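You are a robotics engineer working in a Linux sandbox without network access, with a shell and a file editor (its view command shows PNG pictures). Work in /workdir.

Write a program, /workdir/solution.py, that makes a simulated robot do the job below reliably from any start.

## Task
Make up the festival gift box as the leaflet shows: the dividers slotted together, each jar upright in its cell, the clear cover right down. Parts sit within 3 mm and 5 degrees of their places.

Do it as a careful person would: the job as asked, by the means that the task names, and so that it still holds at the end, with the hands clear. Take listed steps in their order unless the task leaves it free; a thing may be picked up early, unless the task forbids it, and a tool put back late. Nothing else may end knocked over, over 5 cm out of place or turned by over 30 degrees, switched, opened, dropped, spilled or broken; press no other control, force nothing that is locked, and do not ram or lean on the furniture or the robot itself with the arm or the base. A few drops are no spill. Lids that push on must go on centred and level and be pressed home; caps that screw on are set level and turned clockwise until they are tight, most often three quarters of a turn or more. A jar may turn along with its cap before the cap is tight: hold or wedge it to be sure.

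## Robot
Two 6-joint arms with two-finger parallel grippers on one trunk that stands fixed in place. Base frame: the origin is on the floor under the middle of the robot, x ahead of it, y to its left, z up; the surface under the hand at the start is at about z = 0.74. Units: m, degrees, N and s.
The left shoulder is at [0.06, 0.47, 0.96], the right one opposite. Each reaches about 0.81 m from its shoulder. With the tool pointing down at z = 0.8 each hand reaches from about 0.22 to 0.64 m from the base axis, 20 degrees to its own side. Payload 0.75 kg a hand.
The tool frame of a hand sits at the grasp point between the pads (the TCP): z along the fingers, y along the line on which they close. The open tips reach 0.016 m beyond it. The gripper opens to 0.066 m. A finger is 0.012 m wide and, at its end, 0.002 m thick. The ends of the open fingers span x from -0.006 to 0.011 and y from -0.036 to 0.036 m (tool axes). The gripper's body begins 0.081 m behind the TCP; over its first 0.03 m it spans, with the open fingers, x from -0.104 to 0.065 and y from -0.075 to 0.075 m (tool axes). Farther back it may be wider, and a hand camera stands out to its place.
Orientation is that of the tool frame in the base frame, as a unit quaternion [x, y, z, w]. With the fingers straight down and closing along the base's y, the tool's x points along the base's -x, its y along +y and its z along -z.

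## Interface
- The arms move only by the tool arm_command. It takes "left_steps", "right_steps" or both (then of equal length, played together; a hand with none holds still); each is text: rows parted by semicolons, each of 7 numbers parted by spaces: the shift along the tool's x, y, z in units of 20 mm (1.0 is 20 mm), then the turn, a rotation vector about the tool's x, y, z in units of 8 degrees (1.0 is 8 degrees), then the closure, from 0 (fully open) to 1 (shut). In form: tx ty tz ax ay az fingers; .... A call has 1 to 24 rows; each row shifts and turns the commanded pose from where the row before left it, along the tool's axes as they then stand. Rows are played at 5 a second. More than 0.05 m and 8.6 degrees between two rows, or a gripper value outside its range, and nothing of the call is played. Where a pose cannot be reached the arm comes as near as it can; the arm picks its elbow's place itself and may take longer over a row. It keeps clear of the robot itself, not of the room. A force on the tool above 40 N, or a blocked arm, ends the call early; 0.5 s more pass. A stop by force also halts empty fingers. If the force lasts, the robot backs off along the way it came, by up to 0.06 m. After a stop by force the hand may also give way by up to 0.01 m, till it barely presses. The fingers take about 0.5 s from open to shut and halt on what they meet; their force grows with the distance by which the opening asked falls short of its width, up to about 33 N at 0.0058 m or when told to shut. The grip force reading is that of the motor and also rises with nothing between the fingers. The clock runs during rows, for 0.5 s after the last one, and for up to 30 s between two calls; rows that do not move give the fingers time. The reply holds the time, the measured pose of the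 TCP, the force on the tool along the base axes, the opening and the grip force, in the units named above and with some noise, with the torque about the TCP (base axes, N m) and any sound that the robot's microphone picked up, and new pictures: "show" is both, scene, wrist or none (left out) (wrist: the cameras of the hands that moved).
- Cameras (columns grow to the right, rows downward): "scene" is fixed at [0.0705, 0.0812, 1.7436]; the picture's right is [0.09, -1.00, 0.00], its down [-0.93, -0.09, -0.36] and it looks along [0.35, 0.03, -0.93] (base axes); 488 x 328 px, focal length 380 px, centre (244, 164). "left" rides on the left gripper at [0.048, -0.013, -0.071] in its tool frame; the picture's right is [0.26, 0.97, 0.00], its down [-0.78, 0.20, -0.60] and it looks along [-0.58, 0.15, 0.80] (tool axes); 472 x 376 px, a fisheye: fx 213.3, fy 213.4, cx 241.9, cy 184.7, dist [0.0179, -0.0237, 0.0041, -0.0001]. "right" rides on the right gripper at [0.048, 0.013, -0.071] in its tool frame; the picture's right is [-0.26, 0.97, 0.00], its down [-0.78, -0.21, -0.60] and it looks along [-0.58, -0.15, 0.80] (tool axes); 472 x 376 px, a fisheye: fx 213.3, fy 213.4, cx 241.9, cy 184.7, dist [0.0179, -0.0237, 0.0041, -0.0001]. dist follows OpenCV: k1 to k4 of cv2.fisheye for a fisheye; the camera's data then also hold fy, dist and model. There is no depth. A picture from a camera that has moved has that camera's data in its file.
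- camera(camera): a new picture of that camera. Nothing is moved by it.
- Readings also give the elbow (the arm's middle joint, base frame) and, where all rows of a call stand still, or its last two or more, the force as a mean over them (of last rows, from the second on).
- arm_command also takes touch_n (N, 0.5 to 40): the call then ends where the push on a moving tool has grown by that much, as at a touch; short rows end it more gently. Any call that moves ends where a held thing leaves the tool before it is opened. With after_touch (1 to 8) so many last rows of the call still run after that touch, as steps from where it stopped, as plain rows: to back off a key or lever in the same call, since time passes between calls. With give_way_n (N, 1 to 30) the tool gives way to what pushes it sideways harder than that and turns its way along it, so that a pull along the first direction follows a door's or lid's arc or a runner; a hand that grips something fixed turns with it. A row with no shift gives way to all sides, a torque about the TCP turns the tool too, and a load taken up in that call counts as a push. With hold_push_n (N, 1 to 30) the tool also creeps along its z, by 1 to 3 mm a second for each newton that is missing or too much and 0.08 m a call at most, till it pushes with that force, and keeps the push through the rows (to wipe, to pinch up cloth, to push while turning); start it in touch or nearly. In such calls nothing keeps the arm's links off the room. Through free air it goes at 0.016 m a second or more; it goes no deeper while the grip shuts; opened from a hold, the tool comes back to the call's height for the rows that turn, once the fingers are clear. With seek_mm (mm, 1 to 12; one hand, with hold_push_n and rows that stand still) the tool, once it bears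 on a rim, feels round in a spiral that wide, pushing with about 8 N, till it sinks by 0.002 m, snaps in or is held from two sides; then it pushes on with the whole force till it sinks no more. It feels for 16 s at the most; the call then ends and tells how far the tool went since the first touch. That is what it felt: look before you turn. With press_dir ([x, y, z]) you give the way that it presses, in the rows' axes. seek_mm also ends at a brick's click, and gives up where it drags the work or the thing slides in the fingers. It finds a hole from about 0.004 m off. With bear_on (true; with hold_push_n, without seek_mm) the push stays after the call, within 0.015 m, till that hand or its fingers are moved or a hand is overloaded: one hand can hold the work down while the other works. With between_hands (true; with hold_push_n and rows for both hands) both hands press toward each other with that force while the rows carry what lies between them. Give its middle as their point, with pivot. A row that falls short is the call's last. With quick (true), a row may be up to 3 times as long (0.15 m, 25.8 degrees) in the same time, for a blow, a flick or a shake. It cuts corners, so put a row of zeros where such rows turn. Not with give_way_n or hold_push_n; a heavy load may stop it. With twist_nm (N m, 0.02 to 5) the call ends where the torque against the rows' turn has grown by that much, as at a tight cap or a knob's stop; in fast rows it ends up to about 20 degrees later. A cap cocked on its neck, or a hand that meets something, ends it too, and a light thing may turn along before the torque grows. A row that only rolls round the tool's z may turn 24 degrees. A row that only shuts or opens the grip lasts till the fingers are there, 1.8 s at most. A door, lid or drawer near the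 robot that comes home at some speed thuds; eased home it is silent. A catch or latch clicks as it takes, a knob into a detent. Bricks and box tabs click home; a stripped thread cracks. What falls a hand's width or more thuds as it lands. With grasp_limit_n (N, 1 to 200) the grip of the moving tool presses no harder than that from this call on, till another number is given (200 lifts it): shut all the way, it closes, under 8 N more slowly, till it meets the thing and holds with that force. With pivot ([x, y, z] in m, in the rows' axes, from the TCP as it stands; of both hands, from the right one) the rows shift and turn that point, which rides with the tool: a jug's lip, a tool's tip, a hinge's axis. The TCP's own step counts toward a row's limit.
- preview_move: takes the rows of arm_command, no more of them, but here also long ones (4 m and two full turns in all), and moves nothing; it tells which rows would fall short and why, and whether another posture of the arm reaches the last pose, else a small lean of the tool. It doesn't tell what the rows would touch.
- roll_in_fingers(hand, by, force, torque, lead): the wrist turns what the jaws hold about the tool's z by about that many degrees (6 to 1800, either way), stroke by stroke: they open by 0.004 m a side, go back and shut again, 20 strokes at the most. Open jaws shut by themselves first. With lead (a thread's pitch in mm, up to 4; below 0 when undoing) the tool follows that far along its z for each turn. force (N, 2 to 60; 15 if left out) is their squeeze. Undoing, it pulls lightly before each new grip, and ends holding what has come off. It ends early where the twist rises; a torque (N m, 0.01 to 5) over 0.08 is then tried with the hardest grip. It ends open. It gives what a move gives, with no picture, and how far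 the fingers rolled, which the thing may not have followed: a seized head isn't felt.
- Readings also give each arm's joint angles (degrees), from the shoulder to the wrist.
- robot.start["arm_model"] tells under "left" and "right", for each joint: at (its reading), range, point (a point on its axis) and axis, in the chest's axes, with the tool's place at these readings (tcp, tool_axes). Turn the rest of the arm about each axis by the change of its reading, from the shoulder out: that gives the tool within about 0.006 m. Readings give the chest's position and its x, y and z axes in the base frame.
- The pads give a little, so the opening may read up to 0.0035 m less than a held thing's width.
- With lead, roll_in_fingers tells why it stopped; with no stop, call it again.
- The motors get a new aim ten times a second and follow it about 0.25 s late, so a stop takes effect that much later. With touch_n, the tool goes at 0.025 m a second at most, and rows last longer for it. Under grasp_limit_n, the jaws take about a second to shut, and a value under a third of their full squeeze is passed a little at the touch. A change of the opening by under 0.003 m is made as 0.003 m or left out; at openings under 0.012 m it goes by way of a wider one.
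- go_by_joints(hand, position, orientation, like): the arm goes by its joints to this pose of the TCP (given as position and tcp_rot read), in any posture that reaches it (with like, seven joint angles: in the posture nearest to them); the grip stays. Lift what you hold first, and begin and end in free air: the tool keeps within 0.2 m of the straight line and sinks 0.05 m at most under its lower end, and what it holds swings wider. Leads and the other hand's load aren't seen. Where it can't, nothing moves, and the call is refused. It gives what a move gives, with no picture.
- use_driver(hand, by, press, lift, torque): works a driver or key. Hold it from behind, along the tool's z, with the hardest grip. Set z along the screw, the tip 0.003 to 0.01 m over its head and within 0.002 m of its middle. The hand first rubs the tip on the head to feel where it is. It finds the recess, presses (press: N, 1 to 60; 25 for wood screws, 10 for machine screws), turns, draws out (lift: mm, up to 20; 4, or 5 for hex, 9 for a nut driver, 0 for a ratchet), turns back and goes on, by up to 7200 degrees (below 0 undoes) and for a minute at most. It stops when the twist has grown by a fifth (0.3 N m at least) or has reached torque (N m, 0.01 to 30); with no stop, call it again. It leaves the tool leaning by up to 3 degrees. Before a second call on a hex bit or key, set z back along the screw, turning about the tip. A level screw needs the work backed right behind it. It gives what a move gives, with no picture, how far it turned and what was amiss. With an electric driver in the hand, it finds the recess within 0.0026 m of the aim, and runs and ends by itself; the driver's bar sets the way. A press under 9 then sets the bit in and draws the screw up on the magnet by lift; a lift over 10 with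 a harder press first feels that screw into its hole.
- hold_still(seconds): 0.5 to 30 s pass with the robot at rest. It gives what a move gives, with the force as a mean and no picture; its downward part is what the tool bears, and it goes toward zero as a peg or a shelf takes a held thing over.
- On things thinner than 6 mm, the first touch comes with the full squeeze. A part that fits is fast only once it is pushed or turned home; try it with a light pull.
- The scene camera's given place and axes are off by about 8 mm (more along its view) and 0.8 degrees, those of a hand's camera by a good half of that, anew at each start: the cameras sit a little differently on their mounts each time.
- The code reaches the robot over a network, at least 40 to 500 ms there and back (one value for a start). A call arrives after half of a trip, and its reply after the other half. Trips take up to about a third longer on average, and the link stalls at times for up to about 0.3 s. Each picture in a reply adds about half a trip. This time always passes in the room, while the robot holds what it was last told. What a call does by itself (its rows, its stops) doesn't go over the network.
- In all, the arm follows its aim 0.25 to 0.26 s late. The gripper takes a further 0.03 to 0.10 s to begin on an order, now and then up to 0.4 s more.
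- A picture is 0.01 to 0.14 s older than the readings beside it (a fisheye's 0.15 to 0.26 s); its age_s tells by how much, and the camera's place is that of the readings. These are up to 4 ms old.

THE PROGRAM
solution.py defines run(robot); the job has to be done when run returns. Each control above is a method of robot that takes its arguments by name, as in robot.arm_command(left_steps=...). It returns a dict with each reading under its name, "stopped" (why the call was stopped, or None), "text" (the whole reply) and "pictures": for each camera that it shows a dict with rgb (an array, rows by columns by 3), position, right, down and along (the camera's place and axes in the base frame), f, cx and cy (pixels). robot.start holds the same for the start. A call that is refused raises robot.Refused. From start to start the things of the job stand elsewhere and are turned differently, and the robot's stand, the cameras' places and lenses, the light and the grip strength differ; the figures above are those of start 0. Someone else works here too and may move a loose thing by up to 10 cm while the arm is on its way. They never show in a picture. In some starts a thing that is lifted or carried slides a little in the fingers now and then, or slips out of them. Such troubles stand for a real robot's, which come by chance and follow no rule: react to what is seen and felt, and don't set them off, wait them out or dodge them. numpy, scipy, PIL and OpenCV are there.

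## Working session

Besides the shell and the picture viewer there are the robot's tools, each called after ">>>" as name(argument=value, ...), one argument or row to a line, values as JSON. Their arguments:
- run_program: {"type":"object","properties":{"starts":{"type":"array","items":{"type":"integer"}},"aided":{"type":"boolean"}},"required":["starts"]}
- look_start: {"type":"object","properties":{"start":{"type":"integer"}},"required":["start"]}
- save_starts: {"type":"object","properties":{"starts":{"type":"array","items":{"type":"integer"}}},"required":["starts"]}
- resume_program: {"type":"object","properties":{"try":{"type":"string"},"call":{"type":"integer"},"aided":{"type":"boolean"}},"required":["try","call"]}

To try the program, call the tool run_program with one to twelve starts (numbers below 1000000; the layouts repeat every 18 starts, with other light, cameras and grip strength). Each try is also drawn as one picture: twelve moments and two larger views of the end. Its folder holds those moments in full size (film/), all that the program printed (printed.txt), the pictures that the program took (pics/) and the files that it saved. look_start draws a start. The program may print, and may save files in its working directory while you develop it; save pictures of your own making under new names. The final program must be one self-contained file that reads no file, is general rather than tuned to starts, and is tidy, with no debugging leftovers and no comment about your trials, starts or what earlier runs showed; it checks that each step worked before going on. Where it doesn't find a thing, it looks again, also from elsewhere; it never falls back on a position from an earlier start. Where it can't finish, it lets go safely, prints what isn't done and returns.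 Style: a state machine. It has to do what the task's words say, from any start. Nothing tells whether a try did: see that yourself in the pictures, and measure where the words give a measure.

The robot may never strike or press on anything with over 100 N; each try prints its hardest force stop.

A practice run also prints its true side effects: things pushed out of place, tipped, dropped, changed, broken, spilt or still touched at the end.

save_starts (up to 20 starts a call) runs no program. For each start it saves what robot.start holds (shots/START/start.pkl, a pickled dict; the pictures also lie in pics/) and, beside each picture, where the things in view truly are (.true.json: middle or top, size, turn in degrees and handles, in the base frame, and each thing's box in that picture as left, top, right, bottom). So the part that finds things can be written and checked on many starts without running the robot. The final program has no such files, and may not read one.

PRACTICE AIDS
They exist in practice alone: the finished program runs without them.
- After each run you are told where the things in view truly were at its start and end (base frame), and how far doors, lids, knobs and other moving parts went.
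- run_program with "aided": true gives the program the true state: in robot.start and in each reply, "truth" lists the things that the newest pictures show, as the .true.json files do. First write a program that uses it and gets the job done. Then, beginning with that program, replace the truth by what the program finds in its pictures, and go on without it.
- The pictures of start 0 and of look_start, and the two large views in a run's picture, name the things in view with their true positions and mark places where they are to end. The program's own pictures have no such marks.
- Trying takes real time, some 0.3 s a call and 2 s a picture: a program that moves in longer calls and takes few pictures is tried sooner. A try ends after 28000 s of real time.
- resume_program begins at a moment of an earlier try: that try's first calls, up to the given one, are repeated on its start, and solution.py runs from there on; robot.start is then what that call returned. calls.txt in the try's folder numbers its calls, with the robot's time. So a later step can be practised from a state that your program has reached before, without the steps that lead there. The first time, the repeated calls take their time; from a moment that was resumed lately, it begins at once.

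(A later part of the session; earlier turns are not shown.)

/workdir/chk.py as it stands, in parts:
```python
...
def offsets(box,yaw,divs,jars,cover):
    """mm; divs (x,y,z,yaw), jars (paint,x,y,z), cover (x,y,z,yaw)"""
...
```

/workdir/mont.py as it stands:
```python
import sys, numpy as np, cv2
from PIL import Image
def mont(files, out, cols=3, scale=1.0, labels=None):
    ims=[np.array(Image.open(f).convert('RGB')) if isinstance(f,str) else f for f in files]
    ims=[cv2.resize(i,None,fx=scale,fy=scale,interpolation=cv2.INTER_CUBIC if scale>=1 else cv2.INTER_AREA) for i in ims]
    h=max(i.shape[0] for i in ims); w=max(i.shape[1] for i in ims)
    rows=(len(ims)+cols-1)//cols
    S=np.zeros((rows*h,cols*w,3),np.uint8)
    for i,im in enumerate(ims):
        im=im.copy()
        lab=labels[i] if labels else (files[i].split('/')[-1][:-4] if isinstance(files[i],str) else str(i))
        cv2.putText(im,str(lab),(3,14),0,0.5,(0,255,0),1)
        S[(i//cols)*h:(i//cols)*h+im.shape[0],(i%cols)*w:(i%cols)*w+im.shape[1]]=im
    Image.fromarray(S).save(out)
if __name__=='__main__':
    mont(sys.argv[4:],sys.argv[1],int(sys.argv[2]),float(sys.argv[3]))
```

>>> run_program(
  starts=[3000,3001,3002,3003,3004,3005,3006,3007,3008,3009],
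)

```text
start 3000: the program ran to its end; ended at 807 s after 480 calls; force stops 0; side effects: none; picture: runs/046_start3000/film.png
truly, at the start (base frame, m): gift box middle [0.485, 0.099, 0.757], turned -81.0 degrees; card divider middle [0.264, -0.159, 0.764], turned -96.0 degrees; card divider middle [0.299, -0.163, 0.764], turned -96.0 degrees; card divider middle [0.334, -0.167, 0.764], turned -96.0 degrees; card divider middle [0.369, -0.171, 0.764], turned -96.0 degrees; aloo sev jar middle [0.426, 0.35, 0.77], turned -115.0 degrees; ratlami sev jar middle [0.494, 0.418, 0.77], turned -78.0 degrees; aloo sev jar middle [0.358, 0.418, 0.77], turned -91.0 degrees; ratlami sev jar middle [0.358, 0.282, 0.77], turned -104.0 degrees; gathiya jar middle [0.494, 0.282, 0.77], turned -67.0 degrees; ratlami sev jar middle [0.494, 0.35, 0.77], turned -80.0 degrees; aloo sev jar middle [0.358, 0.35, 0.77], turned -93.0 degrees; ratlami sev jar middle [0.426, 0.282, 0.77], turned -106.0 degrees; aloo sev jar middle [0.426, 0.418, 0.77], turned -69.0 degrees; clear cover middle [0.48, -0.268, 0.789], turned -3.0 degrees; jar tray middle [0.426, 0.35, 0.746], turned -90.0 degrees
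truly, at the end (base frame, m): gift box middle [0.398, 0.064, 0.757], turned -95.0 degrees; card divider middle [0.4, 0.091, 0.759], turned -5.0 degrees; card divider middle [0.395, 0.038, 0.759], turned 175.0 degrees; card divider middle [0.371, 0.066, 0.759], turned -95.0 degrees; card divider middle [0.424, 0.062, 0.759], turned -95.0 degrees; aloo sev jar middle [0.446, 0.008, 0.771], turned -117.0 degrees; ratlami sev jar middle [0.402, 0.118, 0.771], turned -81.0 degrees; aloo sev jar middle [0.349, 0.122, 0.771], turned -91.0 degrees; ratlami sev jar middle [0.393, 0.011, 0.771], turned -102.0 degrees; gathiya jar middle [0.398, 0.064, 0.771], turned -64.0 degrees; ratlami sev jar middle [0.345, 0.068, 0.771], turned -84.0 degrees; aloo sev jar middle [0.341, 0.017, 0.771], turned -91.0 degrees; ratlami sev jar middle [0.451, 0.06, 0.771], turned -107.0 degrees; aloo sev jar middle [0.454, 0.114, 0.771], turned -70.0 degrees; clear cover middle [0.398, 0.065, 0.784], turned -5.0 degrees; jar tray middle [0.426, 0.35, 0.746], turned -90.0 degrees
The gift box is made up.

start 3001: the program ran to its end; ended at 831 s after 469 calls; force stops 0; side effects: none; picture: runs/046_start3001/film.png
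truly, at the start (base frame, m): gift box middle [0.456, 0.04, 0.757], turned -90.0 degrees; card divider middle [0.283, -0.182, 0.764], turned -92.0 degrees; card divider middle [0.318, -0.183, 0.764], turned -92.0 degrees; card divider middle [0.353, -0.184, 0.764], turned -92.0 degrees; card divider middle [0.388, -0.185, 0.764], turned -92.0 degrees; aloo sev jar middle [0.424, 0.279, 0.77], turned -114.0 degrees; ratlami sev jar middle [0.491, 0.347, 0.77], turned -77.0 degrees; aloo sev jar middle [0.355, 0.346, 0.77], turned -90.0 degrees; ratlami sev jar middle [0.356, 0.21, 0.77], turned -103.0 degrees; gathiya jar middle [0.492, 0.211, 0.77], turned -66.0 degrees; ratlami sev jar middle [0.492, 0.279, 0.77], turned -79.0 degrees; aloo sev jar middle [0.356, 0.278, 0.77], turned -92.0 degrees; ratlami sev jar middle [0.424, 0.211, 0.77], turned -105.0 degrees; aloo sev jar middle [0.423, 0.347, 0.77], turned -68.0 degrees; clear cover middle [0.506, -0.189, 0.789], turned -92.0 degrees; jar tray middle [0.424, 0.279, 0.746], turned -89.0 degrees
truly, at the end (base frame, m): gift box middle [0.36, 0.038, 0.757], turned -92.0 degrees; card divider middle [0.361, 0.064, 0.759], turned 178.0 degrees; card divider middle [0.36, 0.011, 0.759], turned 178.0 degrees; card divider middle [0.334, 0.038, 0.759], turned -92.0 degrees; card divider middle [0.387, 0.037, 0.759], turned -92.0 degrees; aloo sev jar middle [0.412, -0.017, 0.771], turned -113.0 degrees; ratlami sev jar middle [0.362, 0.09, 0.771], turned -79.0 degrees; aloo sev jar middle [0.309, 0.093, 0.771], turned -94.0 degrees; ratlami sev jar middle [0.359, -0.016, 0.771], turned -99.0 degrees; gathiya jar middle [0.36, 0.039, 0.771], turned -62.0 degrees; ratlami sev jar middle [0.308, 0.04, 0.771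], turned -82.0 degrees; aloo sev jar middle [0.307, -0.013, 0.771], turned -96.0 degrees; ratlami sev jar middle [0.414, 0.036, 0.771], turned -106.0 degrees; aloo sev jar middle [0.415, 0.089, 0.771], turned -66.0 degrees; clear cover middle [0.361, 0.039, 0.784], turned -92.0 degrees; jar tray middle [0.424, 0.279, 0.746], turned -89.0 degrees
The gift box is made up.

start 3002: the program ran to its end; ended at 958 s after 479 calls; force stops 0; side effects: none; picture: runs/046_start3002/film.png
truly, at the start (base frame, m): gift box middle [0.493, 0.009, 0.757], turned -91.0 degrees; card divider middle [0.268, -0.236, 0.764], turned -86.0 degrees; card divider middle [0.302, -0.233, 0.764], turned -86.0 degrees; card divider middle [0.337, -0.231, 0.764], turned -86.0 degrees; card divider middle [0.372, -0.228, 0.764], turned -86.0 degrees; aloo sev jar middle [0.402, 0.293, 0.77], turned -115.0 degrees; ratlami sev jar middle [0.471, 0.361, 0.77], turned -78.0 degrees; aloo sev jar middle [0.335, 0.361, 0.77], turned -91.0 degrees; ratlami sev jar middle [0.334, 0.225, 0.77], turned -104.0 degrees; gathiya jar middle [0.469, 0.213, 0.77], turned -82.0 degrees; ratlami sev jar middle [0.47, 0.293, 0.77], turned -80.0 degrees; aloo sev jar middle [0.334, 0.293, 0.77], turned -93.0 degrees; ratlami sev jar middle [0.402, 0.225, 0.77], turned -106.0 degrees; aloo sev jar middle [0.403, 0.361, 0.77], turned -69.0 degrees; clear cover middle [0.54, -0.306, 0.787], turned 88.0 degrees; jar tray middle [0.402, 0.293, 0.746], turned -90.0 degrees
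truly, at the end (base frame, m): gift box middle [0.336, 0.051, 0.757], turned -88.0 degrees; card divider middle [0.335, 0.077, 0.759], turned -178.0 degrees; card divider middle [0.337, 0.024, 0.759], turned -178.0 degrees; card divider middle [0.31, 0.05, 0.759], turned -88.0 degrees; card divider middle [0.363, 0.051, 0.759], turned -88.0 degrees; aloo sev jar middle [0.391, 0.0, 0.771], turned -111.0 degrees; ratlami sev jar middle [0.335, 0.104, 0.771], turned -77.0 degrees; aloo sev jar middle [0.282, 0.102, 0.771], turned -93.0 degrees; ratlami sev jar middle [0.338, -0.003, 0.771], turned -105.0 degrees; gathiya jar middle [0.336, 0.051, 0.771], turned -83.0 degrees; ratlami sev jar middle [0.284, 0.049, 0.771], turned -80.0 degrees; aloo sev jar middle [0.286, -0.005, 0.771], turned -94.0 degrees; ratlami sev jar middle [0.39, 0.053, 0.771], turned -104.0 degrees; aloo sev jar middle [0.388, 0.106, 0.771], turned -65.0 degrees; clear cover middle [0.336, 0.052, 0.784], turned 92.0 degrees; jar tray middle [0.402, 0.293, 0.746], turned -90.0 degrees
The gift box is made up.

start 3003: the program ran to its end; ended at 766 s after 460 calls; force stops 0; side effects: none; picture: runs/046_start3003/film.png
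truly, at the start (base frame, m): gift box middle [0.517, 0.046, 0.757], turned -86.0 degrees; card divider middle [0.335, -0.219, 0.764], turned -95.0 degrees; card divider middle [0.369, -0.222, 0.764], turned -95.0 degrees; card divider middle [0.404, -0.224, 0.764], turned -95.0 degrees; card divider middle [0.439, -0.227, 0.764], turned -95.0 degrees; aloo sev jar middle [0.466, 0.291, 0.77], turned -118.0 degrees; ratlami sev jar middle [0.538, 0.354, 0.77], turned -81.0 degrees; aloo sev jar middle [0.402, 0.363, 0.77], turned -94.0 degrees; ratlami sev jar middle [0.394, 0.227, 0.77], turned -107.0 degrees; gathiya jar middle [0.53, 0.219, 0.77], turned -70.0 degrees; ratlami sev jar middle [0.534, 0.287, 0.77], turned -83.0 degrees; aloo sev jar middle [0.398, 0.295, 0.77], turned -96.0 degrees; ratlami sev jar middle [0.462, 0.223, 0.77], turned -109.0 degrees; aloo sev jar middle [0.47, 0.359, 0.77], turned -72.0 degrees; clear cover middle [0.557, -0.237, 0.789], turned -95.0 degrees; jar tray middle [0.466, 0.291, 0.746], turned -93.0 degrees
truly, at the end (base frame, m): gift box middle [0.401, 0.039, 0.757], turned -82.0 degrees; card divider middle [0.398, 0.065, 0.759], turned -172.0 degrees; card divider middle [0.405, 0.013, 0.759], turned -172.0 degrees; card divider middle [0.375, 0.035, 0.759], turned -82.0 degrees; card divider middle [0.427, 0.043, 0.759], turned -82.0 degrees; aloo sev jar middle [0.461, -0.006, 0.771], turned -122.0 degrees; ratlami sev jar middle [0.394, 0.091, 0.771], turned -86.0 degrees; aloo sev jar middle [0.341, 0.085, 0.771], turned -94.0 degrees; ratlami sev jar middle [0.454, 0.047, 0.771], turned -111.0 degrees; gathiya jar middle [0.401, 0.04, 0.771], turned -70.0 degrees; ratlami sev jar middle [0.35, 0.031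, 0.771], turned -76.0 degrees; aloo sev jar middle [0.355, -0.02, 0.771], turned -96.0 degrees; ratlami sev jar middle [0.408, -0.014, 0.771], turned -106.0 degrees; aloo sev jar middle [0.445, 0.1, 0.771], turned -75.0 degrees; clear cover middle [0.402, 0.039, 0.784], turned -82.0 degrees; jar tray middle [0.466, 0.291, 0.746], turned -93.0 degrees
The gift box is made up.

start 3004: the program ran to its end; ended at 811 s after 506 calls; force stops 0; side effects: none; picture: runs/046_start3004/film.png
truly, at the start (base frame, m): gift box middle [0.495, 0.09, 0.757], turned -21.0 degrees; card divider middle [0.277, -0.181, 0.764], turned -86.0 degrees; card divider middle [0.312, -0.179, 0.764], turned -86.0 degrees; card divider middle [0.347, -0.176, 0.764], turned -86.0 degrees; card divider middle [0.382, -0.174, 0.764], turned -86.0 degrees; aloo sev jar middle [0.389, 0.353, 0.77], turned -113.0 degrees; ratlami sev jar middle [0.455, 0.422, 0.77], turned -76.0 degrees; aloo sev jar middle [0.319, 0.419, 0.77], turned -89.0 degrees; ratlami sev jar middle [0.323, 0.283, 0.77], turned -102.0 degrees; gathiya jar middle [0.459, 0.287, 0.77], turned -65.0 degrees; ratlami sev jar middle [0.457, 0.354, 0.77], turned -78.0 degrees; aloo sev jar middle [0.321, 0.351, 0.77], turned -91.0 degrees; ratlami sev jar middle [0.391, 0.285, 0.77], turned -104.0 degrees; aloo sev jar middle [0.387, 0.421, 0.77], turned -67.0 degrees; clear cover middle [0.525, -0.238, 0.788], turned 90.0 degrees; divider board middle [0.427, -0.171, 0.749], turned -86.0 degrees
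truly, at the end (base frame, m): gift box middle [0.355, 0.042, 0.757], turned 8.0 degrees; card divider middle [0.352, 0.068, 0.759], turned -172.0 degrees; card divider middle [0.359, 0.016, 0.759], turned -172.0 degrees; card divider middle [0.329, 0.038, 0.759], turned -82.0 degrees; card divider middle [0.381, 0.045, 0.759], turned -82.0 degrees; aloo sev jar middle [0.413, -0.004, 0.771], turned -115.0 degrees; ratlami sev jar middle [0.349, 0.095, 0.771], turned -76.0 degrees; aloo sev jar middle [0.296, 0.087, 0.771], turned -86.0 degrees; ratlami sev jar middle [0.409, 0.049, 0.771], turned -104.0 degrees; gathiya jar middle [0.356, 0.042, 0.771], turned -69.0 degrees; ratlami sev jar middle [0.304, 0.034, 0.771], turned -79.0 degrees; aloo sev jar middle [0.311, -0.017, 0.771], turned -94.0 degrees; ratlami sev jar middle [0.363, -0.011, 0.771], turned -102.0 degrees; aloo sev jar middle [0.401, 0.103, 0.771], turned -67.0 degrees; clear cover middle [0.355, 0.041, 0.784], turned 98.0 degrees; jar tray middle [0.389, 0.353, 0.746], turned -88.0 degrees
The gift box is made up.

start 3005: the program ran to its end; ended at 957 s after 523 calls; force stops 0; side effects: none; picture: runs/046_start3005/film.png
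truly, at the start (base frame, m): gift box middle [0.514, 0.08, 0.757], turned -5.0 degrees; card divider middle [0.331, -0.16, 0.764], turned -90.0 degrees; card divider middle [0.366, -0.16, 0.764], turned -90.0 degrees; card divider middle [0.401, -0.16, 0.764], turned -90.0 degrees; card divider middle [0.436, -0.16, 0.764], turned -90.0 degrees; aloo sev jar middle [0.465, 0.334, 0.77], turned -109.0 degrees; ratlami sev jar middle [0.525, 0.409, 0.77], turned -72.0 degrees; aloo sev jar middle [0.39, 0.394, 0.77], turned -85.0 degrees; ratlami sev jar middle [0.405, 0.259, 0.77], turned -98.0 degrees; gathiya jar middle [0.54, 0.274, 0.77], turned -61.0 degrees; ratlami sev jar middle [0.532, 0.341, 0.77], turned -74.0 degrees; aloo sev jar middle [0.397, 0.326, 0.77], turned -87.0 degrees; ratlami sev jar middle [0.473, 0.266, 0.77], turned -100.0 degrees; aloo sev jar middle [0.457, 0.401, 0.77], turned -63.0 degrees; clear cover middle [0.554, -0.16, 0.789], turned -90.0 degrees; divider board middle [0.481, -0.16, 0.749], turned -90.0 degrees
truly, at the end (base frame, m): gift box middle [0.422, 0.078, 0.757], turned -2.0 degrees; card divider middle [0.423, 0.104, 0.759], turned -2.0 degrees; card divider middle [0.421, 0.051, 0.759], turned 178.0 degrees; card divider middle [0.396, 0.078, 0.759], turned -92.0 degrees; card divider middle [0.449, 0.076, 0.759], turned -92.0 degrees; aloo sev jar middle [0.474, 0.022, 0.771], turned -104.0 degrees; ratlami sev jar middle [0.425, 0.13, 0.771], turned -71.0 degrees; aloo sev jar middle [0.372, 0.133, 0.771], turned -85.0 degrees; ratlami sev jar middle [0.42, 0.026, 0.771], turned -93.0 degrees; gathiya jar middle [0.422, 0.078, 0.771], turned -66.0 degrees; ratlami sev jar middle [0.369, 0.08, 0.771], turned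 -75.0 degrees; aloo sev jar middle [0.368, 0.027, 0.771], turned -87.0 degrees; ratlami sev jar middle [0.475, 0.075, 0.771], turned -101.0 degrees; aloo sev jar middle [0.477, 0.129, 0.771], turned -60.0 degrees; clear cover middle [0.421, 0.079, 0.784], turned -92.0 degrees; jar tray middle [0.465, 0.334, 0.746], turned -84.0 degrees
Setback: a thing is not where it was
The gift box is made up.

start 3006: the program ran to its end; ended at 850 s after 509 calls; force stops 0; side effects: none; picture: runs/046_start3006/film.png
truly, at the start (base frame, m): gift box middle [0.461, 0.048, 0.757], turned -90.0 degrees; card divider middle [0.281, -0.218, 0.764], turned -90.0 degrees; card divider middle [0.316, -0.218, 0.764], turned -90.0 degrees; card divider middle [0.351, -0.218, 0.764], turned -90.0 degrees; card divider middle [0.386, -0.218, 0.764], turned -90.0 degrees; aloo sev jar middle [0.392, 0.283, 0.77], turned -109.0 degrees; ratlami sev jar middle [0.453, 0.357, 0.77], turned -72.0 degrees; aloo sev jar middle [0.317, 0.344, 0.77], turned -85.0 degrees; ratlami sev jar middle [0.331, 0.209, 0.77], turned -98.0 degrees; gathiya jar middle [0.466, 0.222, 0.77], turned -61.0 degrees; ratlami sev jar middle [0.459, 0.29, 0.77], turned -74.0 degrees; aloo sev jar middle [0.324, 0.277, 0.77], turned -87.0 degrees; ratlami sev jar middle [0.398, 0.215, 0.77], turned -100.0 degrees; aloo sev jar middle [0.385, 0.351, 0.77], turned -63.0 degrees; clear cover middle [0.514, -0.223, 0.789], turned -173.0 degrees; jar tray middle [0.392, 0.283, 0.746], turned -84.0 degrees
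truly, at the end (base frame, m): gift box middle [0.356, 0.045, 0.757], turned -82.0 degrees; card divider middle [0.353, 0.072, 0.759], turned -172.0 degrees; card divider middle [0.359, 0.019, 0.759], turned -172.0 degrees; card divider middle [0.33, 0.041, 0.759], turned -83.0 degrees; card divider middle [0.382, 0.049, 0.759], turned -82.0 degrees; aloo sev jar middle [0.309, -0.012, 0.771], turned -114.0 degrees; ratlami sev jar middle [0.349, 0.098, 0.771], turned -74.0 degrees; aloo sev jar middle [0.296, 0.09, 0.771], turned -82.0 degrees; ratlami sev jar middle [0.362, -0.007, 0.771], turned -93.0 degrees; gathiya jar middle [0.355, 0.046, 0.771], turned -60.0 degrees; ratlami sev jar middle [0.303, 0.039, 0.771], turned -80.0 degrees; aloo sev jar middle [0.415, 0.0, 0.771], turned -90.0 degrees; ratlami sev jar middle [0.408, 0.053, 0.771], turned -103.0 degrees; aloo sev jar middle [0.401, 0.105, 0.771], turned -65.0 degrees; clear cover middle [0.356, 0.046, 0.784], turned -173.0 degrees; jar tray middle [0.392, 0.283, 0.746], turned -84.0 degrees
Setback: the divider has swung down in the fingers
Setback: a thing is not where it was
Setback: a thing is not where it was
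The gift box is made up.

start 3007: the program ran to its end; ended at 759 s after 440 calls; force stops 0; side effects: none; picture: runs/046_start3007/film.png
truly, at the start (base frame, m): gift box middle [0.469, 0.044, 0.757], turned -90.0 degrees; card divider middle [0.285, -0.179, 0.764], turned -103.0 degrees; card divider middle [0.319, -0.186, 0.764], turned -103.0 degrees; card divider middle [0.353, -0.194, 0.764], turned -103.0 degrees; card divider middle [0.387, -0.202, 0.764], turned -103.0 degrees; aloo sev jar middle [0.421, 0.276, 0.77], turned -115.0 degrees; ratlami sev jar middle [0.489, 0.344, 0.77], turned -78.0 degrees; aloo sev jar middle [0.353, 0.343, 0.77], turned -91.0 degrees; ratlami sev jar middle [0.353, 0.207, 0.77], turned -104.0 degrees; gathiya jar middle [0.489, 0.208, 0.77], turned -67.0 degrees; ratlami sev jar middle [0.489, 0.276, 0.77], turned -80.0 degrees; aloo sev jar middle [0.353, 0.275, 0.77], turned -93.0 degrees; ratlami sev jar middle [0.421, 0.208, 0.77], turned -106.0 degrees; aloo sev jar middle [0.421, 0.344, 0.77], turned -69.0 degrees; clear cover middle [0.502, -0.228, 0.789], turned -103.0 degrees; jar tray middle [0.421, 0.276, 0.746], turned -90.0 degrees
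truly, at the end (base frame, m): gift box middle [0.35, 0.037, 0.757], turned -84.0 degrees; card divider middle [0.347, 0.063, 0.759], turned -174.0 degrees; card divider middle [0.352, 0.011, 0.759], turned -174.0 degrees; card divider middle [0.323, 0.034, 0.759], turned -84.0 degrees; card divider middle [0.376, 0.04, 0.759], turned -84.0 degrees; aloo sev jar middle [0.408, -0.01, 0.771], turned -115.0 degrees; ratlami sev jar middle [0.345, 0.091, 0.771], turned -80.0 degrees; aloo sev jar middle [0.291, 0.085, 0.771], turned -86.0 degrees; ratlami sev jar middle [0.355, -0.015, 0.771], turned -100.0 degrees; gathiya jar middle [0.35, 0.037, 0.771], turned -64.0 degrees; ratlami sev jar middle [0.296, 0.033, 0.771], turned -84.0 degrees; aloo sev jar middle [0.302, -0.02, 0.771], turned -98.0 degrees; ratlami sev jar middle [0.403, 0.042, 0.771], turned -103.0 degrees; aloo sev jar middle [0.396, 0.095, 0.771], turned -69.0 degrees; clear cover middle [0.35, 0.038, 0.784], turned -84.0 degrees; jar tray middle [0.421, 0.276, 0.746], turned -90.0 degrees
Setback: a thing is not where it was
The gift box is made up.

start 3008: the program ran to its end; ended at 797 s after 445 calls; force stops 0; side effects: none; picture: runs/046_start3008/film.png
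truly, at the start (base frame, m): gift box middle [0.484, 0.145, 0.757], turned 1.0 degrees; card divider middle [0.278, -0.116, 0.764], turned -89.0 degrees; card divider middle [0.313, -0.116, 0.764], turned -89.0 degrees; card divider middle [0.348, -0.115, 0.764], turned -89.0 degrees; card divider middle [0.383, -0.115, 0.764], turned -89.0 degrees; aloo sev jar middle [0.403, 0.383, 0.77], turned -114.0 degrees; ratlami sev jar middle [0.469, 0.452, 0.77], turned -77.0 degrees; aloo sev jar middle [0.333, 0.45, 0.77], turned -90.0 degrees; ratlami sev jar middle [0.336, 0.314, 0.77], turned -103.0 degrees; gathiya jar middle [0.472, 0.316, 0.77], turned -66.0 degrees; ratlami sev jar middle [0.471, 0.384, 0.77], turned -79.0 degrees; aloo sev jar middle [0.335, 0.382, 0.77], turned -92.0 degrees; ratlami sev jar middle [0.404, 0.315, 0.77], turned -105.0 degrees; aloo sev jar middle [0.401, 0.451, 0.77], turned -68.0 degrees; clear cover middle [0.519, -0.199, 0.788], turned -169.0 degrees; jar tray middle [0.403, 0.383, 0.746], turned -89.0 degrees
truly, at the end (base frame, m): gift box middle [0.346, 0.095, 0.757], turned -1.0 degrees; card divider middle [0.347, 0.122, 0.759], turned -1.0 degrees; card divider middle [0.346, 0.069, 0.759], turned -1.0 degrees; card divider middle [0.32, 0.095, 0.759], turned -91.0 degrees; card divider middle [0.373, 0.095, 0.759], turned -91.0 degrees; aloo sev jar middle [0.398, 0.042, 0.771], turned -116.0 degrees; ratlami sev jar middle [0.347, 0.148, 0.771], turned -80.0 degrees; aloo sev jar middle [0.292, 0.149, 0.771], turned -92.0 degrees; ratlami sev jar middle [0.345, 0.043, 0.771], turned -99.0 degrees; gathiya jar middle [0.346, 0.095, 0.771], turned -61.0 degrees; ratlami sev jar middle [0.293, 0.096, 0.771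], turned -83.0 degrees; aloo sev jar middle [0.292, 0.044, 0.771], turned -90.0 degrees; ratlami sev jar middle [0.399, 0.095, 0.771], turned -107.0 degrees; aloo sev jar middle [0.4, 0.148, 0.771], turned -71.0 degrees; clear cover middle [0.346, 0.096, 0.784], turned 179.0 degrees; jar tray middle [0.403, 0.383, 0.746], turned -89.0 degrees
The gift box is made up.

start 3009: the program ran to its end; ended at 988 s after 506 calls; force stops 0; side effects: none; picture: runs/046_start3009/film.png
truly, at the start (base frame, m): gift box middle [0.464, 0.083, 0.757], turned -92.0 degrees; card divider middle [0.283, -0.185, 0.764], turned -82.0 degrees; card divider middle [0.318, -0.18, 0.764], turned -82.0 degrees; card divider middle [0.353, -0.176, 0.764], turned -82.0 degrees; card divider middle [0.387, -0.171, 0.764], turned -82.0 degrees; aloo sev jar middle [0.389, 0.345, 0.77], turned -106.0 degrees; ratlami sev jar middle [0.445, 0.423, 0.77], turned -69.0 degrees; aloo sev jar middle [0.311, 0.401, 0.77], turned -82.0 degrees; ratlami sev jar middle [0.333, 0.267, 0.77], turned -95.0 degrees; gathiya jar middle [0.468, 0.289, 0.77], turned -58.0 degrees; ratlami sev jar middle [0.456, 0.356, 0.77], turned -71.0 degrees; aloo sev jar middle [0.322, 0.334, 0.77], turned -84.0 degrees; ratlami sev jar middle [0.4, 0.278, 0.77], turned -97.0 degrees; aloo sev jar middle [0.378, 0.412, 0.77], turned -60.0 degrees; clear cover middle [0.504, -0.154, 0.789], turned -82.0 degrees; divider board middle [0.432, -0.164, 0.749], turned -82.0 degrees
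truly, at the end (base frame, m): gift box middle [0.332, 0.051, 0.757], turned -82.0 degrees; card divider middle [0.329, 0.077, 0.759], turned -172.0 degrees; card divider middle [0.335, 0.025, 0.759], turned -172.0 degrees; card divider middle [0.305, 0.047, 0.759], turned -82.0 degrees; card divider middle [0.358, 0.055, 0.759], turned -82.0 degrees; aloo sev jar middle [0.287, -0.009, 0.771], turned -103.0 degrees; ratlami sev jar middle [0.324, 0.104, 0.771], turned -70.0 degrees; aloo sev jar middle [0.377, 0.111, 0.771], turned -85.0 degrees; ratlami sev jar middle [0.338, -0.001, 0.771], turned -95.0 degrees; gathiya jar middle [0.332, 0.052, 0.771], turned -53.0 degrees; ratlami sev jar middle [0.279, 0.044, 0.771], turned -73.0 degrees; aloo sev jar middle [0.391, 0.005, 0.771], turned -86.0 degrees; ratlami sev jar middle [0.385, 0.058, 0.771], turned -97.0 degrees; aloo sev jar middle [0.271, 0.098, 0.771], turned -57.0 degrees; clear cover middle [0.332, 0.052, 0.784], turned -82.0 degrees; jar tray middle [0.389, 0.345, 0.746], turned -81.0 degrees
Setback: a thing is not where it was
The gift box is made up.
```

```bash
cd /workdir && cp solution.py final_046.py && cp -r src src_046 && cat chk.py && ls runs/046_start3000 && ls runs | tail -12
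```

```text
import sys,glob,os
from dv import *
def offsets(box,yaw,divs,jars,cover):
    """mm; divs (x,y,z,yaw), jars (paint,x,y,z), cover (x,y,z,yaw)"""
    B=inv(flat(box[0],box[1],0,wrap(yaw,90)*DEG)); out=[]
    seats=np.array([(0,GROOVE_AT),(0,-GROOVE_AT),(GROOVE_AT,0),(-GROOVE_AT,0)]); used=set(); d=[]
    for x,y,z,a in divs:
        e=np.linalg.norm(apply(B,(x,y,0))[:2]-seats,axis=1); used.add(e.argmin()); d.append(np.hypot(e.min(),z-759))
    j=[]; cells=set()
    for p,x,y,z in jars:
        q=apply(B,(x,y,0))[:2]; c=np.round(q/(2*GROOVE_AT)); cells.add(tuple(c))
        j.append(np.hypot(np.linalg.norm(q-c*2*GROOVE_AT),z-771) if 'gra'[int(np.abs(c).sum())]==p else 99)
    c=np.linalg.norm(np.array(cover[:3])-[box[0],box[1],784])
    ang=max(abs(wrap(a-yaw,90)) for a in [v[3] for v in divs]+[cover[3]])
    return 'div %d max %.1f | jars %d max %.1f mean %.1f | cover %.1f | angle %.0f'%(len(used),max(d),len(cells),max(j),np.mean(j),c,ang)
if __name__=='__main__':
  for run in sorted(glob.glob(f'runs/{sys.argv[1]}_*')):
    T=rec(os.path.basename(run))[-1]['truth']; g=lambda n:[t for t in T if n in t['name'] and 'tray' not in t['name'] and 'board' not in t['name']]
    m=lambda t:np.array(t['centre'])*1000
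    try: print(run,offsets(m(g('gift')[0]),g('gift')[0]['yaw'],[(*m(t),t['yaw']) for t in g('card')],[(t['name'][0],*m(t)) for t in g('jar')],(*m(g('cover')[0]),g('cover')[0]['yaw'])),'tilt',max(min(t['tilt'],180-t['tilt']) for t in T))
    except Exception as e: print(run,'?',e)
calls.txt
film
film.png
pics
printed.txt
solution.py
045_start7
045_start9
046_start3000
046_start3001
046_start3002
046_start3003
046_start3004
046_start3005
046_start3006
046_start3007
046_start3008
046_start3009
```

```bash
cd /workdir && cat > end046.py <<'E'
from chk import offsets
N='araRgRaRa'.lower()
D={
3000:((398,64),-95,[(400,91,759,-5),(395,38,759,175),(371,66,759,-95),(424,62,759,-95)],[(446,8),(402,118),(349,122),(393,11),(398,64),(345,68),(341,17),(451,60),(454,114)],(398,65,784,-5)),
3001:((360,38),-92,[(361,64,759,178),(360,11,759,178),(334,38,759,-92),(387,37,759,-92)],[(412,-17),(362,90),(309,93),(359,-16),(360,39),(308,40),(307,-13),(414,36),(415,89)],(361,39,784,-92)),
3002:((336,51),-88,[(335,77,759,-178),(337,24,759,-178),(310,50,759,-88),(363,51,759,-88)],[(391,0),(335,104),(282,102),(338,-3),(336,51),(284,49),(286,-5),(390,53),(388,106)],(336,52,784,92)),
3003:((401,39),-82,[(398,65,759,-172),(405,13,759,-172),(375,35,759,-82),(427,43,759,-82)],[(461,-6),(394,91),(341,85),(454,47),(401,40),(350,31),(355,-20),(408,-14),(445,100)],(402,39,784,-82)),
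3004:((355,42),8,[(352,68,759,-172),(359,16,759,-172),(329,38,759,-82),(381,45,759,-82)],[(413,-4),(349,95),(296,87),(409,49),(356,42),(304,34),(311,-17),(363,-11),(401,103)],(355,41,784,98)),
3005:((422,78),-2,[(423,104,759,-2),(421,51,759,178),(396,78,759,-92),(449,76,759,-92)],[(474,22),(425,130),(372,133),(420,26),(422,78),(369,80),(368,27),(475,75),(477,129)],(421,79,784,-92)),
3006:((356,45),-82,[(353,72,759,-172),(359,19,759,-172),(330,41,759,-83),(382,49,759,-82)],[(309,-12),(349,98),(296,90),(362,-7),(355,46),(303,39),(415,0),(408,53),(401,105)],(356,46,784,-173)),
3007:((350,37),-84,[(347,63,759,-174),(352,11,759,-174),(323,34,759,-84),(376,40,759,-84)],[(408,-10),(345,91),(291,85),(355,-15),(350,37),(296,33),(302,-20),(403,42),(396,95)],(350,38,784,-84)),
3008:((346,95),-1,[(347,122,759,-1),(346,69,759,-1),(320,95,759,-91),(373,95,759,-91)],[(398,42),(347,148),(292,149),(345,43),(346,95),(293,96),(292,44),(399,95),(400,148)],(346,96,784,179)),
3009:((332,51),-82,[(329,77,759,-172),(335,25,759,-172),(305,47,759,-82),(358,55,759,-82)],[(287,-9),(324,104),(377,111),(338,-1),(332,52),(279,44),(391,5),(385,58),(271,98)],(332,52,784,-82)),
}
for k,(b,y,d,j,c) in D.items(): print(k,offsets(b,y,d,[(n,*p,771) for n,p in zip(N,j)],c))
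E
python3 end046.py; cmp solution.py runs/046_start3000/solution.py && echo same; for s in 3005 3006 3007 3009; do echo $s; cat runs/046_start$s/printed.txt; done
```

```text
3000 div 4 max 0.9 | jars 9 max 2.3 mean 1.0 | cover 1.0 | angle 0
3001 div 4 max 1.1 | jars 9 max 2.1 mean 1.0 | cover 1.4 | angle 0
3002 div 4 max 1.0 | jars 9 max 1.6 mean 0.8 | cover 1.0 | angle 0
3003 div 4 max 0.8 | jars 9 max 1.8 mean 1.0 | cover 1.0 | angle 0
3004 div 4 max 0.8 | jars 9 max 2.2 mean 1.4 | cover 1.0 | angle 0
3005 div 4 max 1.1 | jars 9 max 1.7 mean 0.9 | cover 1.4 | angle 0
3006 div 4 max 1.0 | jars 9 max 3.6 mean 1.3 | cover 1.0 | angle 1
3007 div 4 max 0.9 | jars 9 max 1.9 mean 1.0 | cover 1.0 | angle 0
3008 div 4 max 0.8 | jars 9 max 1.7 mean 0.8 | cover 1.0 | angle 0
3009 div 4 max 0.8 | jars 9 max 1.9 mean 0.9 | cover 1.0 | angle 0
same
3005
Setback: a thing is not where it was
The gift box is made up.
3006
Setback: the divider has swung down in the fingers
Setback: a thing is not where it was
Setback: a thing is not where it was
The gift box is made up.
3007
Setback: a thing is not where it was
The gift box is made up.
3009
Setback: a thing is not where it was
The gift box is made up.
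```

View /workdir/runs/046_start3006/film.png

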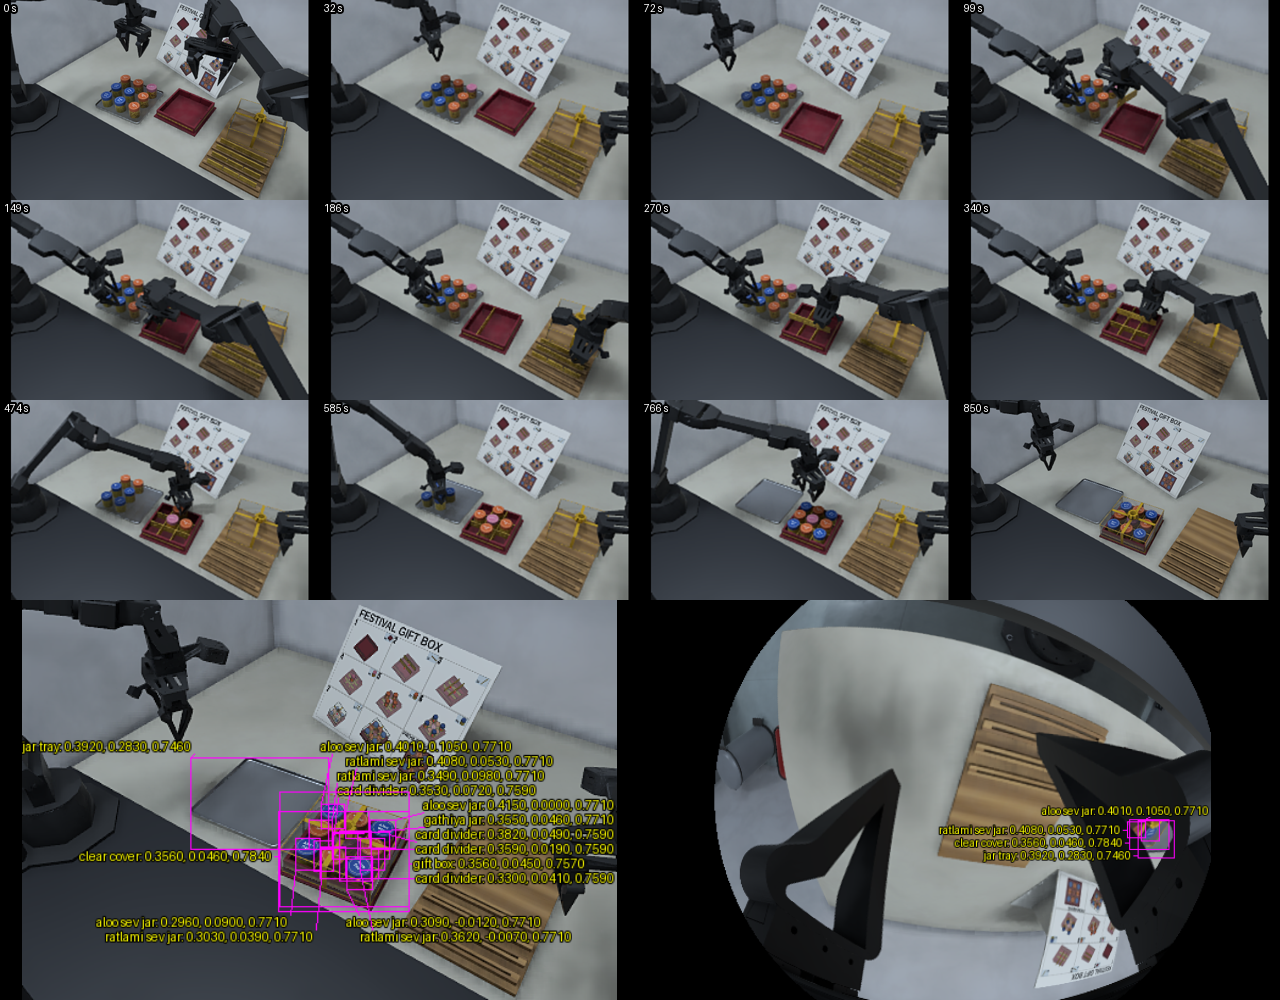

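```bash
cd /workdir && ls runs/046_start3006/pics | tail -70 | tr '\n' ' '; echo; cut -c1-150 runs/046_start3006/calls.txt | tail -130; cat dbg.py; cat dv.py | head -60
```

```text
458_left.json 458_left.png 461_left.json 461_left.png 463_left.json 463_left.png 468_left.json 468_left.png 473_left.json 473_left.png 475_left.json 475_left.png 478_left.json 478_left.png 481_left.json 481_left.png 483_left.json 483_left.png 487_left.json 487_left.png 489_left.json 489_left.png 492_left.json 492_left.png 494_left.json 494_left.png 496_left.json 496_left.png 498_left.json 498_left.png 502_left.json 502_left.png 505_left.json 505_left.png 507_left.json 507_left.png 513_left.json 513_left.png 516_left.json 516_left.png 519_left.json 519_left.png 521_left.json 521_left.png 524_right.json 524_right.png 528_right.json 528_right.png 531_left.json 531_left.png 533_left.json 533_left.png 537_right.json 537_right.png 539_right.json 539_right.png 542_right.json 542_right.png 546_right.json 546_right.png 548_right.json 548_right.png 550_right.json 550_right.png 552_right.json 552_right.png 554_right.json 554_right.png 557_right.json 557_right.png 
380 618.3 s camera
381 620.5 s arm_command
382 622.9 s arm_command
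383 622.9 s camera
384 628.4 s arm_command
385 628.5 s camera
386 630.5 s arm_command
387 630.6 s camera
388 633.1 s arm_command
389 633.1 s camera
390 634.9 s arm_command
391 636.7 s arm_command
392 642.1 s arm_command
393 642.9 s arm_command
394 642.9 s camera
395 645.0 s arm_command
396 646.6 s arm_command
397 646.6 s camera
398 649.5 s arm_command
399 649.6 s camera
400 651.9 s arm_command
401 653.5 s arm_command
402 655.1 s arm_command
403 656.7 s arm_command
404 658.2 s arm_command
405 660.0 s arm_command
406 660.1 s camera
407 661.8 s arm_command
408 664.1 s arm_command
409 664.2 s camera
410 669.9 s arm_command
411 670.9 s arm_command
412 671.0 s camera
413 673.0 s arm_command
414 674.5 s arm_command
415 674.6 s camera
416 677.1 s arm_command
417 677.2 s camera
418 678.8 s arm_command
419 680.6 s arm_command
420 685.6 s arm_command
421 685.7 s camera
422 687.7 s arm_command
423 689.3 s arm_command
424 690.9 s arm_command
425 692.4 s arm_command
426 692.5 s camera
427 695.3 s arm_command
428 695.4 s camera
429 698.0 s arm_command
430 699.8 s arm_command
431 699.9 s camera
432 701.7 s arm_command
433 704.1 s arm_command
434 704.1 s camera
435 709.0 s arm_command
436 709.1 s camera
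437 710.7 s arm_command
438 712.5 s arm_command
439 714.5 s arm_command
440 714.5 s camera
441 720.2 s arm_command
442 720.2 s camera
443 725.2 s arm_command
444 725.3 s camera
445 729.9 s arm_command
446 730.0 s camera
447 732.1 s arm_command
448 732.1 s camera
449 734.6 s arm_command
450 734.7 s camera
451 736.4 s arm_command
452 738.2 s arm_command
453 742.8 s arm_command
454 742.9 s camera
455 745.0 s arm_command
456 746.6 s arm_command
457 746.7 s camera
458 749.6 s arm_command
459 749.7 s camera
460 752.2 s arm_command
461 753.8 s arm_command
462 755.3 s arm_command
463 756.9 s arm_command
464 758.7 s arm_command
465 758.8 s camera
466 760.5 s arm_command
467 762.9 s arm_command
468 763.0 s camera
469 766.0 s arm_command
470 766.1 s camera
471 771.1 s arm_command
472 771.1 s camera
473 776.4 s arm_command
474 781.5 s arm_command
475 781.5 s camera
476 783.1 s arm_command
477 784.7 s arm_command
478 787.5 s arm_command
479 787.5 s camera
480 793.1 s arm_command
481 797.7 s arm_command
482 797.8 s camera
483 802.6 s arm_command
484 802.7 s camera
485 808.0 s arm_command
486 812.4 s arm_command
487 812.4 s camera
488 814.4 s arm_command
489 814.5 s camera
490 816.9 s arm_command
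491 818.4 s arm_command
492 818.5 s camera
493 820.1 s arm_command
494 822.5 s arm_command
495 827.5 s arm_command
496 827.6 s camera
497 829.8 s arm_command
498 829.9 s camera
499 832.9 s arm_command
500 833.0 s camera
501 835.9 s arm_command
502 835.9 s camera
503 838.4 s arm_command
504 838.5 s camera
505 840.3 s arm_command
506 842.7 s arm_command
507 842.8 s camera
508 848.8 s arm_command
509 849.8 s arm_command


import pickle, time, traceback
np.set_printoptions(suppress=True, precision=2, linewidth=200)
LOG = open('log.txt', 'w'); REC = []; CALLS = [0, 0.0]; LAST = {}
def xyy(t): return np.r_[t[:3,3]/MM,yaw_of(t)/DEG].round(1)
def note(kind, *a):
    if kind == 'sees':
        for f in a[1] if len(a[1]) < 6 else sorted(a[1], key=lambda f: -f.support)[:2]: note('see', a[0], f)
        return
    if kind == 'matches': a[0].matches = a[1]; a[0].errors = a[1].residuals(a[2], a[0].pose); return
    if len(a) == 2 and isinstance(a[0], View):
        v, f = a
        REC.append(dict(kind=kind, call=v.call, side=v.arm.side, meta=v.meta, white=v.white, q=v.q, errors=v.arm.errors.copy(), camera=camera_of(v), lens=v.arm.lens(),
                        opening=v.opening, pose=f.pose, guess=f.pose @ inv(to_pose(f.six)), share=f.share, info=f.info, points=f.matches.points, errs=f.errors, model=f.model, truth=v.truth))
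        a = ('%s %s sh %.2f sup %.0f sur %.1f' % (v.arm.side[0], f.model, f.share, f.support, f.surprise), f.six / np.repeat([MM, DEG], 3), xyy(camera_of(v) @ f.pose))
        if kind == 'see' and f.model.startswith('Lid') and np.linalg.norm(f.pose[:3, 3]) > 0.16: return
    print(CALLS[0], '%.0f' % CALLS[1], kind, *[round(x, 2) if isinstance(x, float) else x for x in a], file=LOG, flush=True)
class Spy:
    def __init__(s, robot): s.r = robot; s.start = robot.start; s.Refused = robot.Refused; LAST['d'] = robot.start
    def __getattr__(s, name):
        def call(**kw):
            d = getattr(s.r, name)(**kw); CALLS[0] += 1; CALLS[1] = d.get('t', CALLS[1]); LAST['d'] = d
            if 'left_position' in d: LAST['r'] = d
            if d.get('stopped'): note('STOP', d['stopped'], d['text'][:300].replace('\n', ' | '))
            elif any('out of reach' in k for k in d): note('SHORT', [x for x in d['text'].split('\n') if 'out of reach' in x])
            elif name == 'arm_command' and not d['text'].startswith('t:'): note('TEXT', d['text'].split('\nt:')[0][:300])
            return d
        return call
_view, _move, _run, _fit = Arm.view, Arm.move, run, Fit.__init__
def fit_init(s, view, model, *a, **k):
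    _fit(s, view, model, *a, **k); model = model.model if isinstance(model, Screened) else model; s.model = type(model).__name__ + (':' + model.paints[0] if isinstance(model, Solid) else ':' + getattr(model, 'paint', ''))
def view(s, reply=None):
    v = _view(s, reply); d = reply or LAST['d']; v.call = 0 if reply else CALLS[0]; v.truth = d.get('truth')
    v.meta = {k: x for k, x in d['pictures'][s.side].items() if k != 'rgb'}
    return v
def move(s, *t, **k):
    a = s.tool(); want = s.joints_for(t[-1], s.q) if np.linalg.norm(t[-1][:3,3]-a[:3,3]) < 0.1 else None; _move(s, *t, **k); b = s.tool(); MOVES[-1].update(want=want, free=k.get('free', True))
    note('move', s.side[0], '' if k.get('free', True) else 'C', '%.0f' % (np.linalg.norm(t[-1][:3,3]-a[:3,3])/MM), xyy(b)[:3], 'err', (b[:3,3]-t[-1][:3,3])/MM, rotvec(b[:3,:3]@t[-1][:3,:3].T)/DEG, 'F', LAST['r'][s.side+'_ft_force'])
MOVES = []; _play = Arm.play
def play(s, commands, **k):
    m = dict(side=s.side, call=CALLS[0] + 1, q0=s.q.copy(), commands=np.array(commands), band=s.band.copy(), opening=s.opening, width=s.width); MOVES.append(m)
    try: _play(s, commands, **k)
    finally: m.update(q1=s.q.copy(), F=LAST['r'][s.side + '_ft_force'], M=LAST['r'][s.side + '_moment'], t=CALLS[1], stopped=s.stopped, cmd=s.command.copy())
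Arm.view, Arm.move, Fit.__init__, Arm.play = view, move, fit_init, play
def run(robot):
    t0 = time.time()
    try:
        _run(Spy(robot))
    except Exception:
        note('CRASH', traceback.format_exc()); print(traceback.format_exc()[-600:])
    print('real %.0f cpu %.0f' % (time.time() - t0, time.process_time()))
    pickle.dump(REC, open('rec.pkl', 'wb')); pickle.dump(MOVES, open('moves.pkl', 'wb'))
from lib import *
import pickle,json,time,glob
from PIL import Image
from mont import mont
np.set_printoptions(suppress=True,precision=2,linewidth=170)
def big(v,sc=2): return cv2.resize(v.rgb.astype(np.uint8),None,fx=sc,fy=sc,interpolation=cv2.INTER_CUBIC)
def dots(im,px,col,sc=2,r=1):
    for q in (px+0.5)*sc-0.5:
        if np.abs(q).max()<1e4: cv2.circle(im,(int(round(q[0]*16)),int(round(q[1]*16))),int(r*12),col,-1,cv2.LINE_AA,4)
    return im
def show(v,fits,sc=2):
    im=big(v,sc)
    for f in fits if isinstance(fits,(list,tuple)) else [fits]:
        px=v.pixels(apply(f.pose,f.matches.points)); g=np.abs(f.errors)<0.8
        dots(im,px[g],(0,255,0),sc); dots(im,px[~g],(0,128,255),sc)
    return im
def truth(start,name):
    T={}
    for c in ['scene','left','right']:
        for t in json.load(open(f'/workdir/shots/{start%18}/pics/000_{c}.true.json'))['things']:
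            if name in t['name']: T[tuple(t['centre'])]=t
    return [T[k] for k in sorted(T)]
class Fake:
    def __init__(s,start): s.start=start
def load(st): return pickle.load(open(f'/workdir/shots/{st}/start.pkl','rb'))
import lib
NOTES=[]
lib.note=lambda *a: NOTES.append(a)
U6=np.repeat([MM,DEG],3)
def xyy(t): return np.r_[t[:3,3]/MM,yaw_of(t)/DEG].round(1)
def tpose(st,name,k=0):
    t=truth(st,name)[k]; return flat(*t['centre'][:2],0.74,t['yaw']*DEG)
def rec(run): return pickle.load(open(f'/workdir/runs/{run}/rec.pkl','rb'))
def pic_file(run,call,side):
    if call==0: return f'/workdir/runs/{run}/pics/000_{side}.png'
    calls=[int(l.split()[0]) for l in open(f'/workdir/runs/{run}/calls.txt') if 'camera' in l]
    files=sorted((f for f in glob.glob(f'/workdir/runs/{run}/pics/*.png') if '/000_' not in f),key=lambda f:int(f.split('/')[-1].split('_')[0]))
    return files[calls.index(call)]
def view_of(run,r):
    p=dict(r['meta']); p['rgb']=np.array(Image.open(pic_file(run,r['call'],r['side'])).convert('RGB')); return View(p,r['white'])
def show_rec(run,rs,sc=2):
    v=view_of(run,rs[0]); im=big(v,sc)
    for r in rs:
        px=v.pixels(apply(r['pose'],r['points'])); g=np.abs(r['errs'])<0.8
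        dots(im,px[g],(0,255,0) if r['kind']!='held' else (0,255,255),sc); dots(im,px[~g],(0,64,255),sc)
    return im
```

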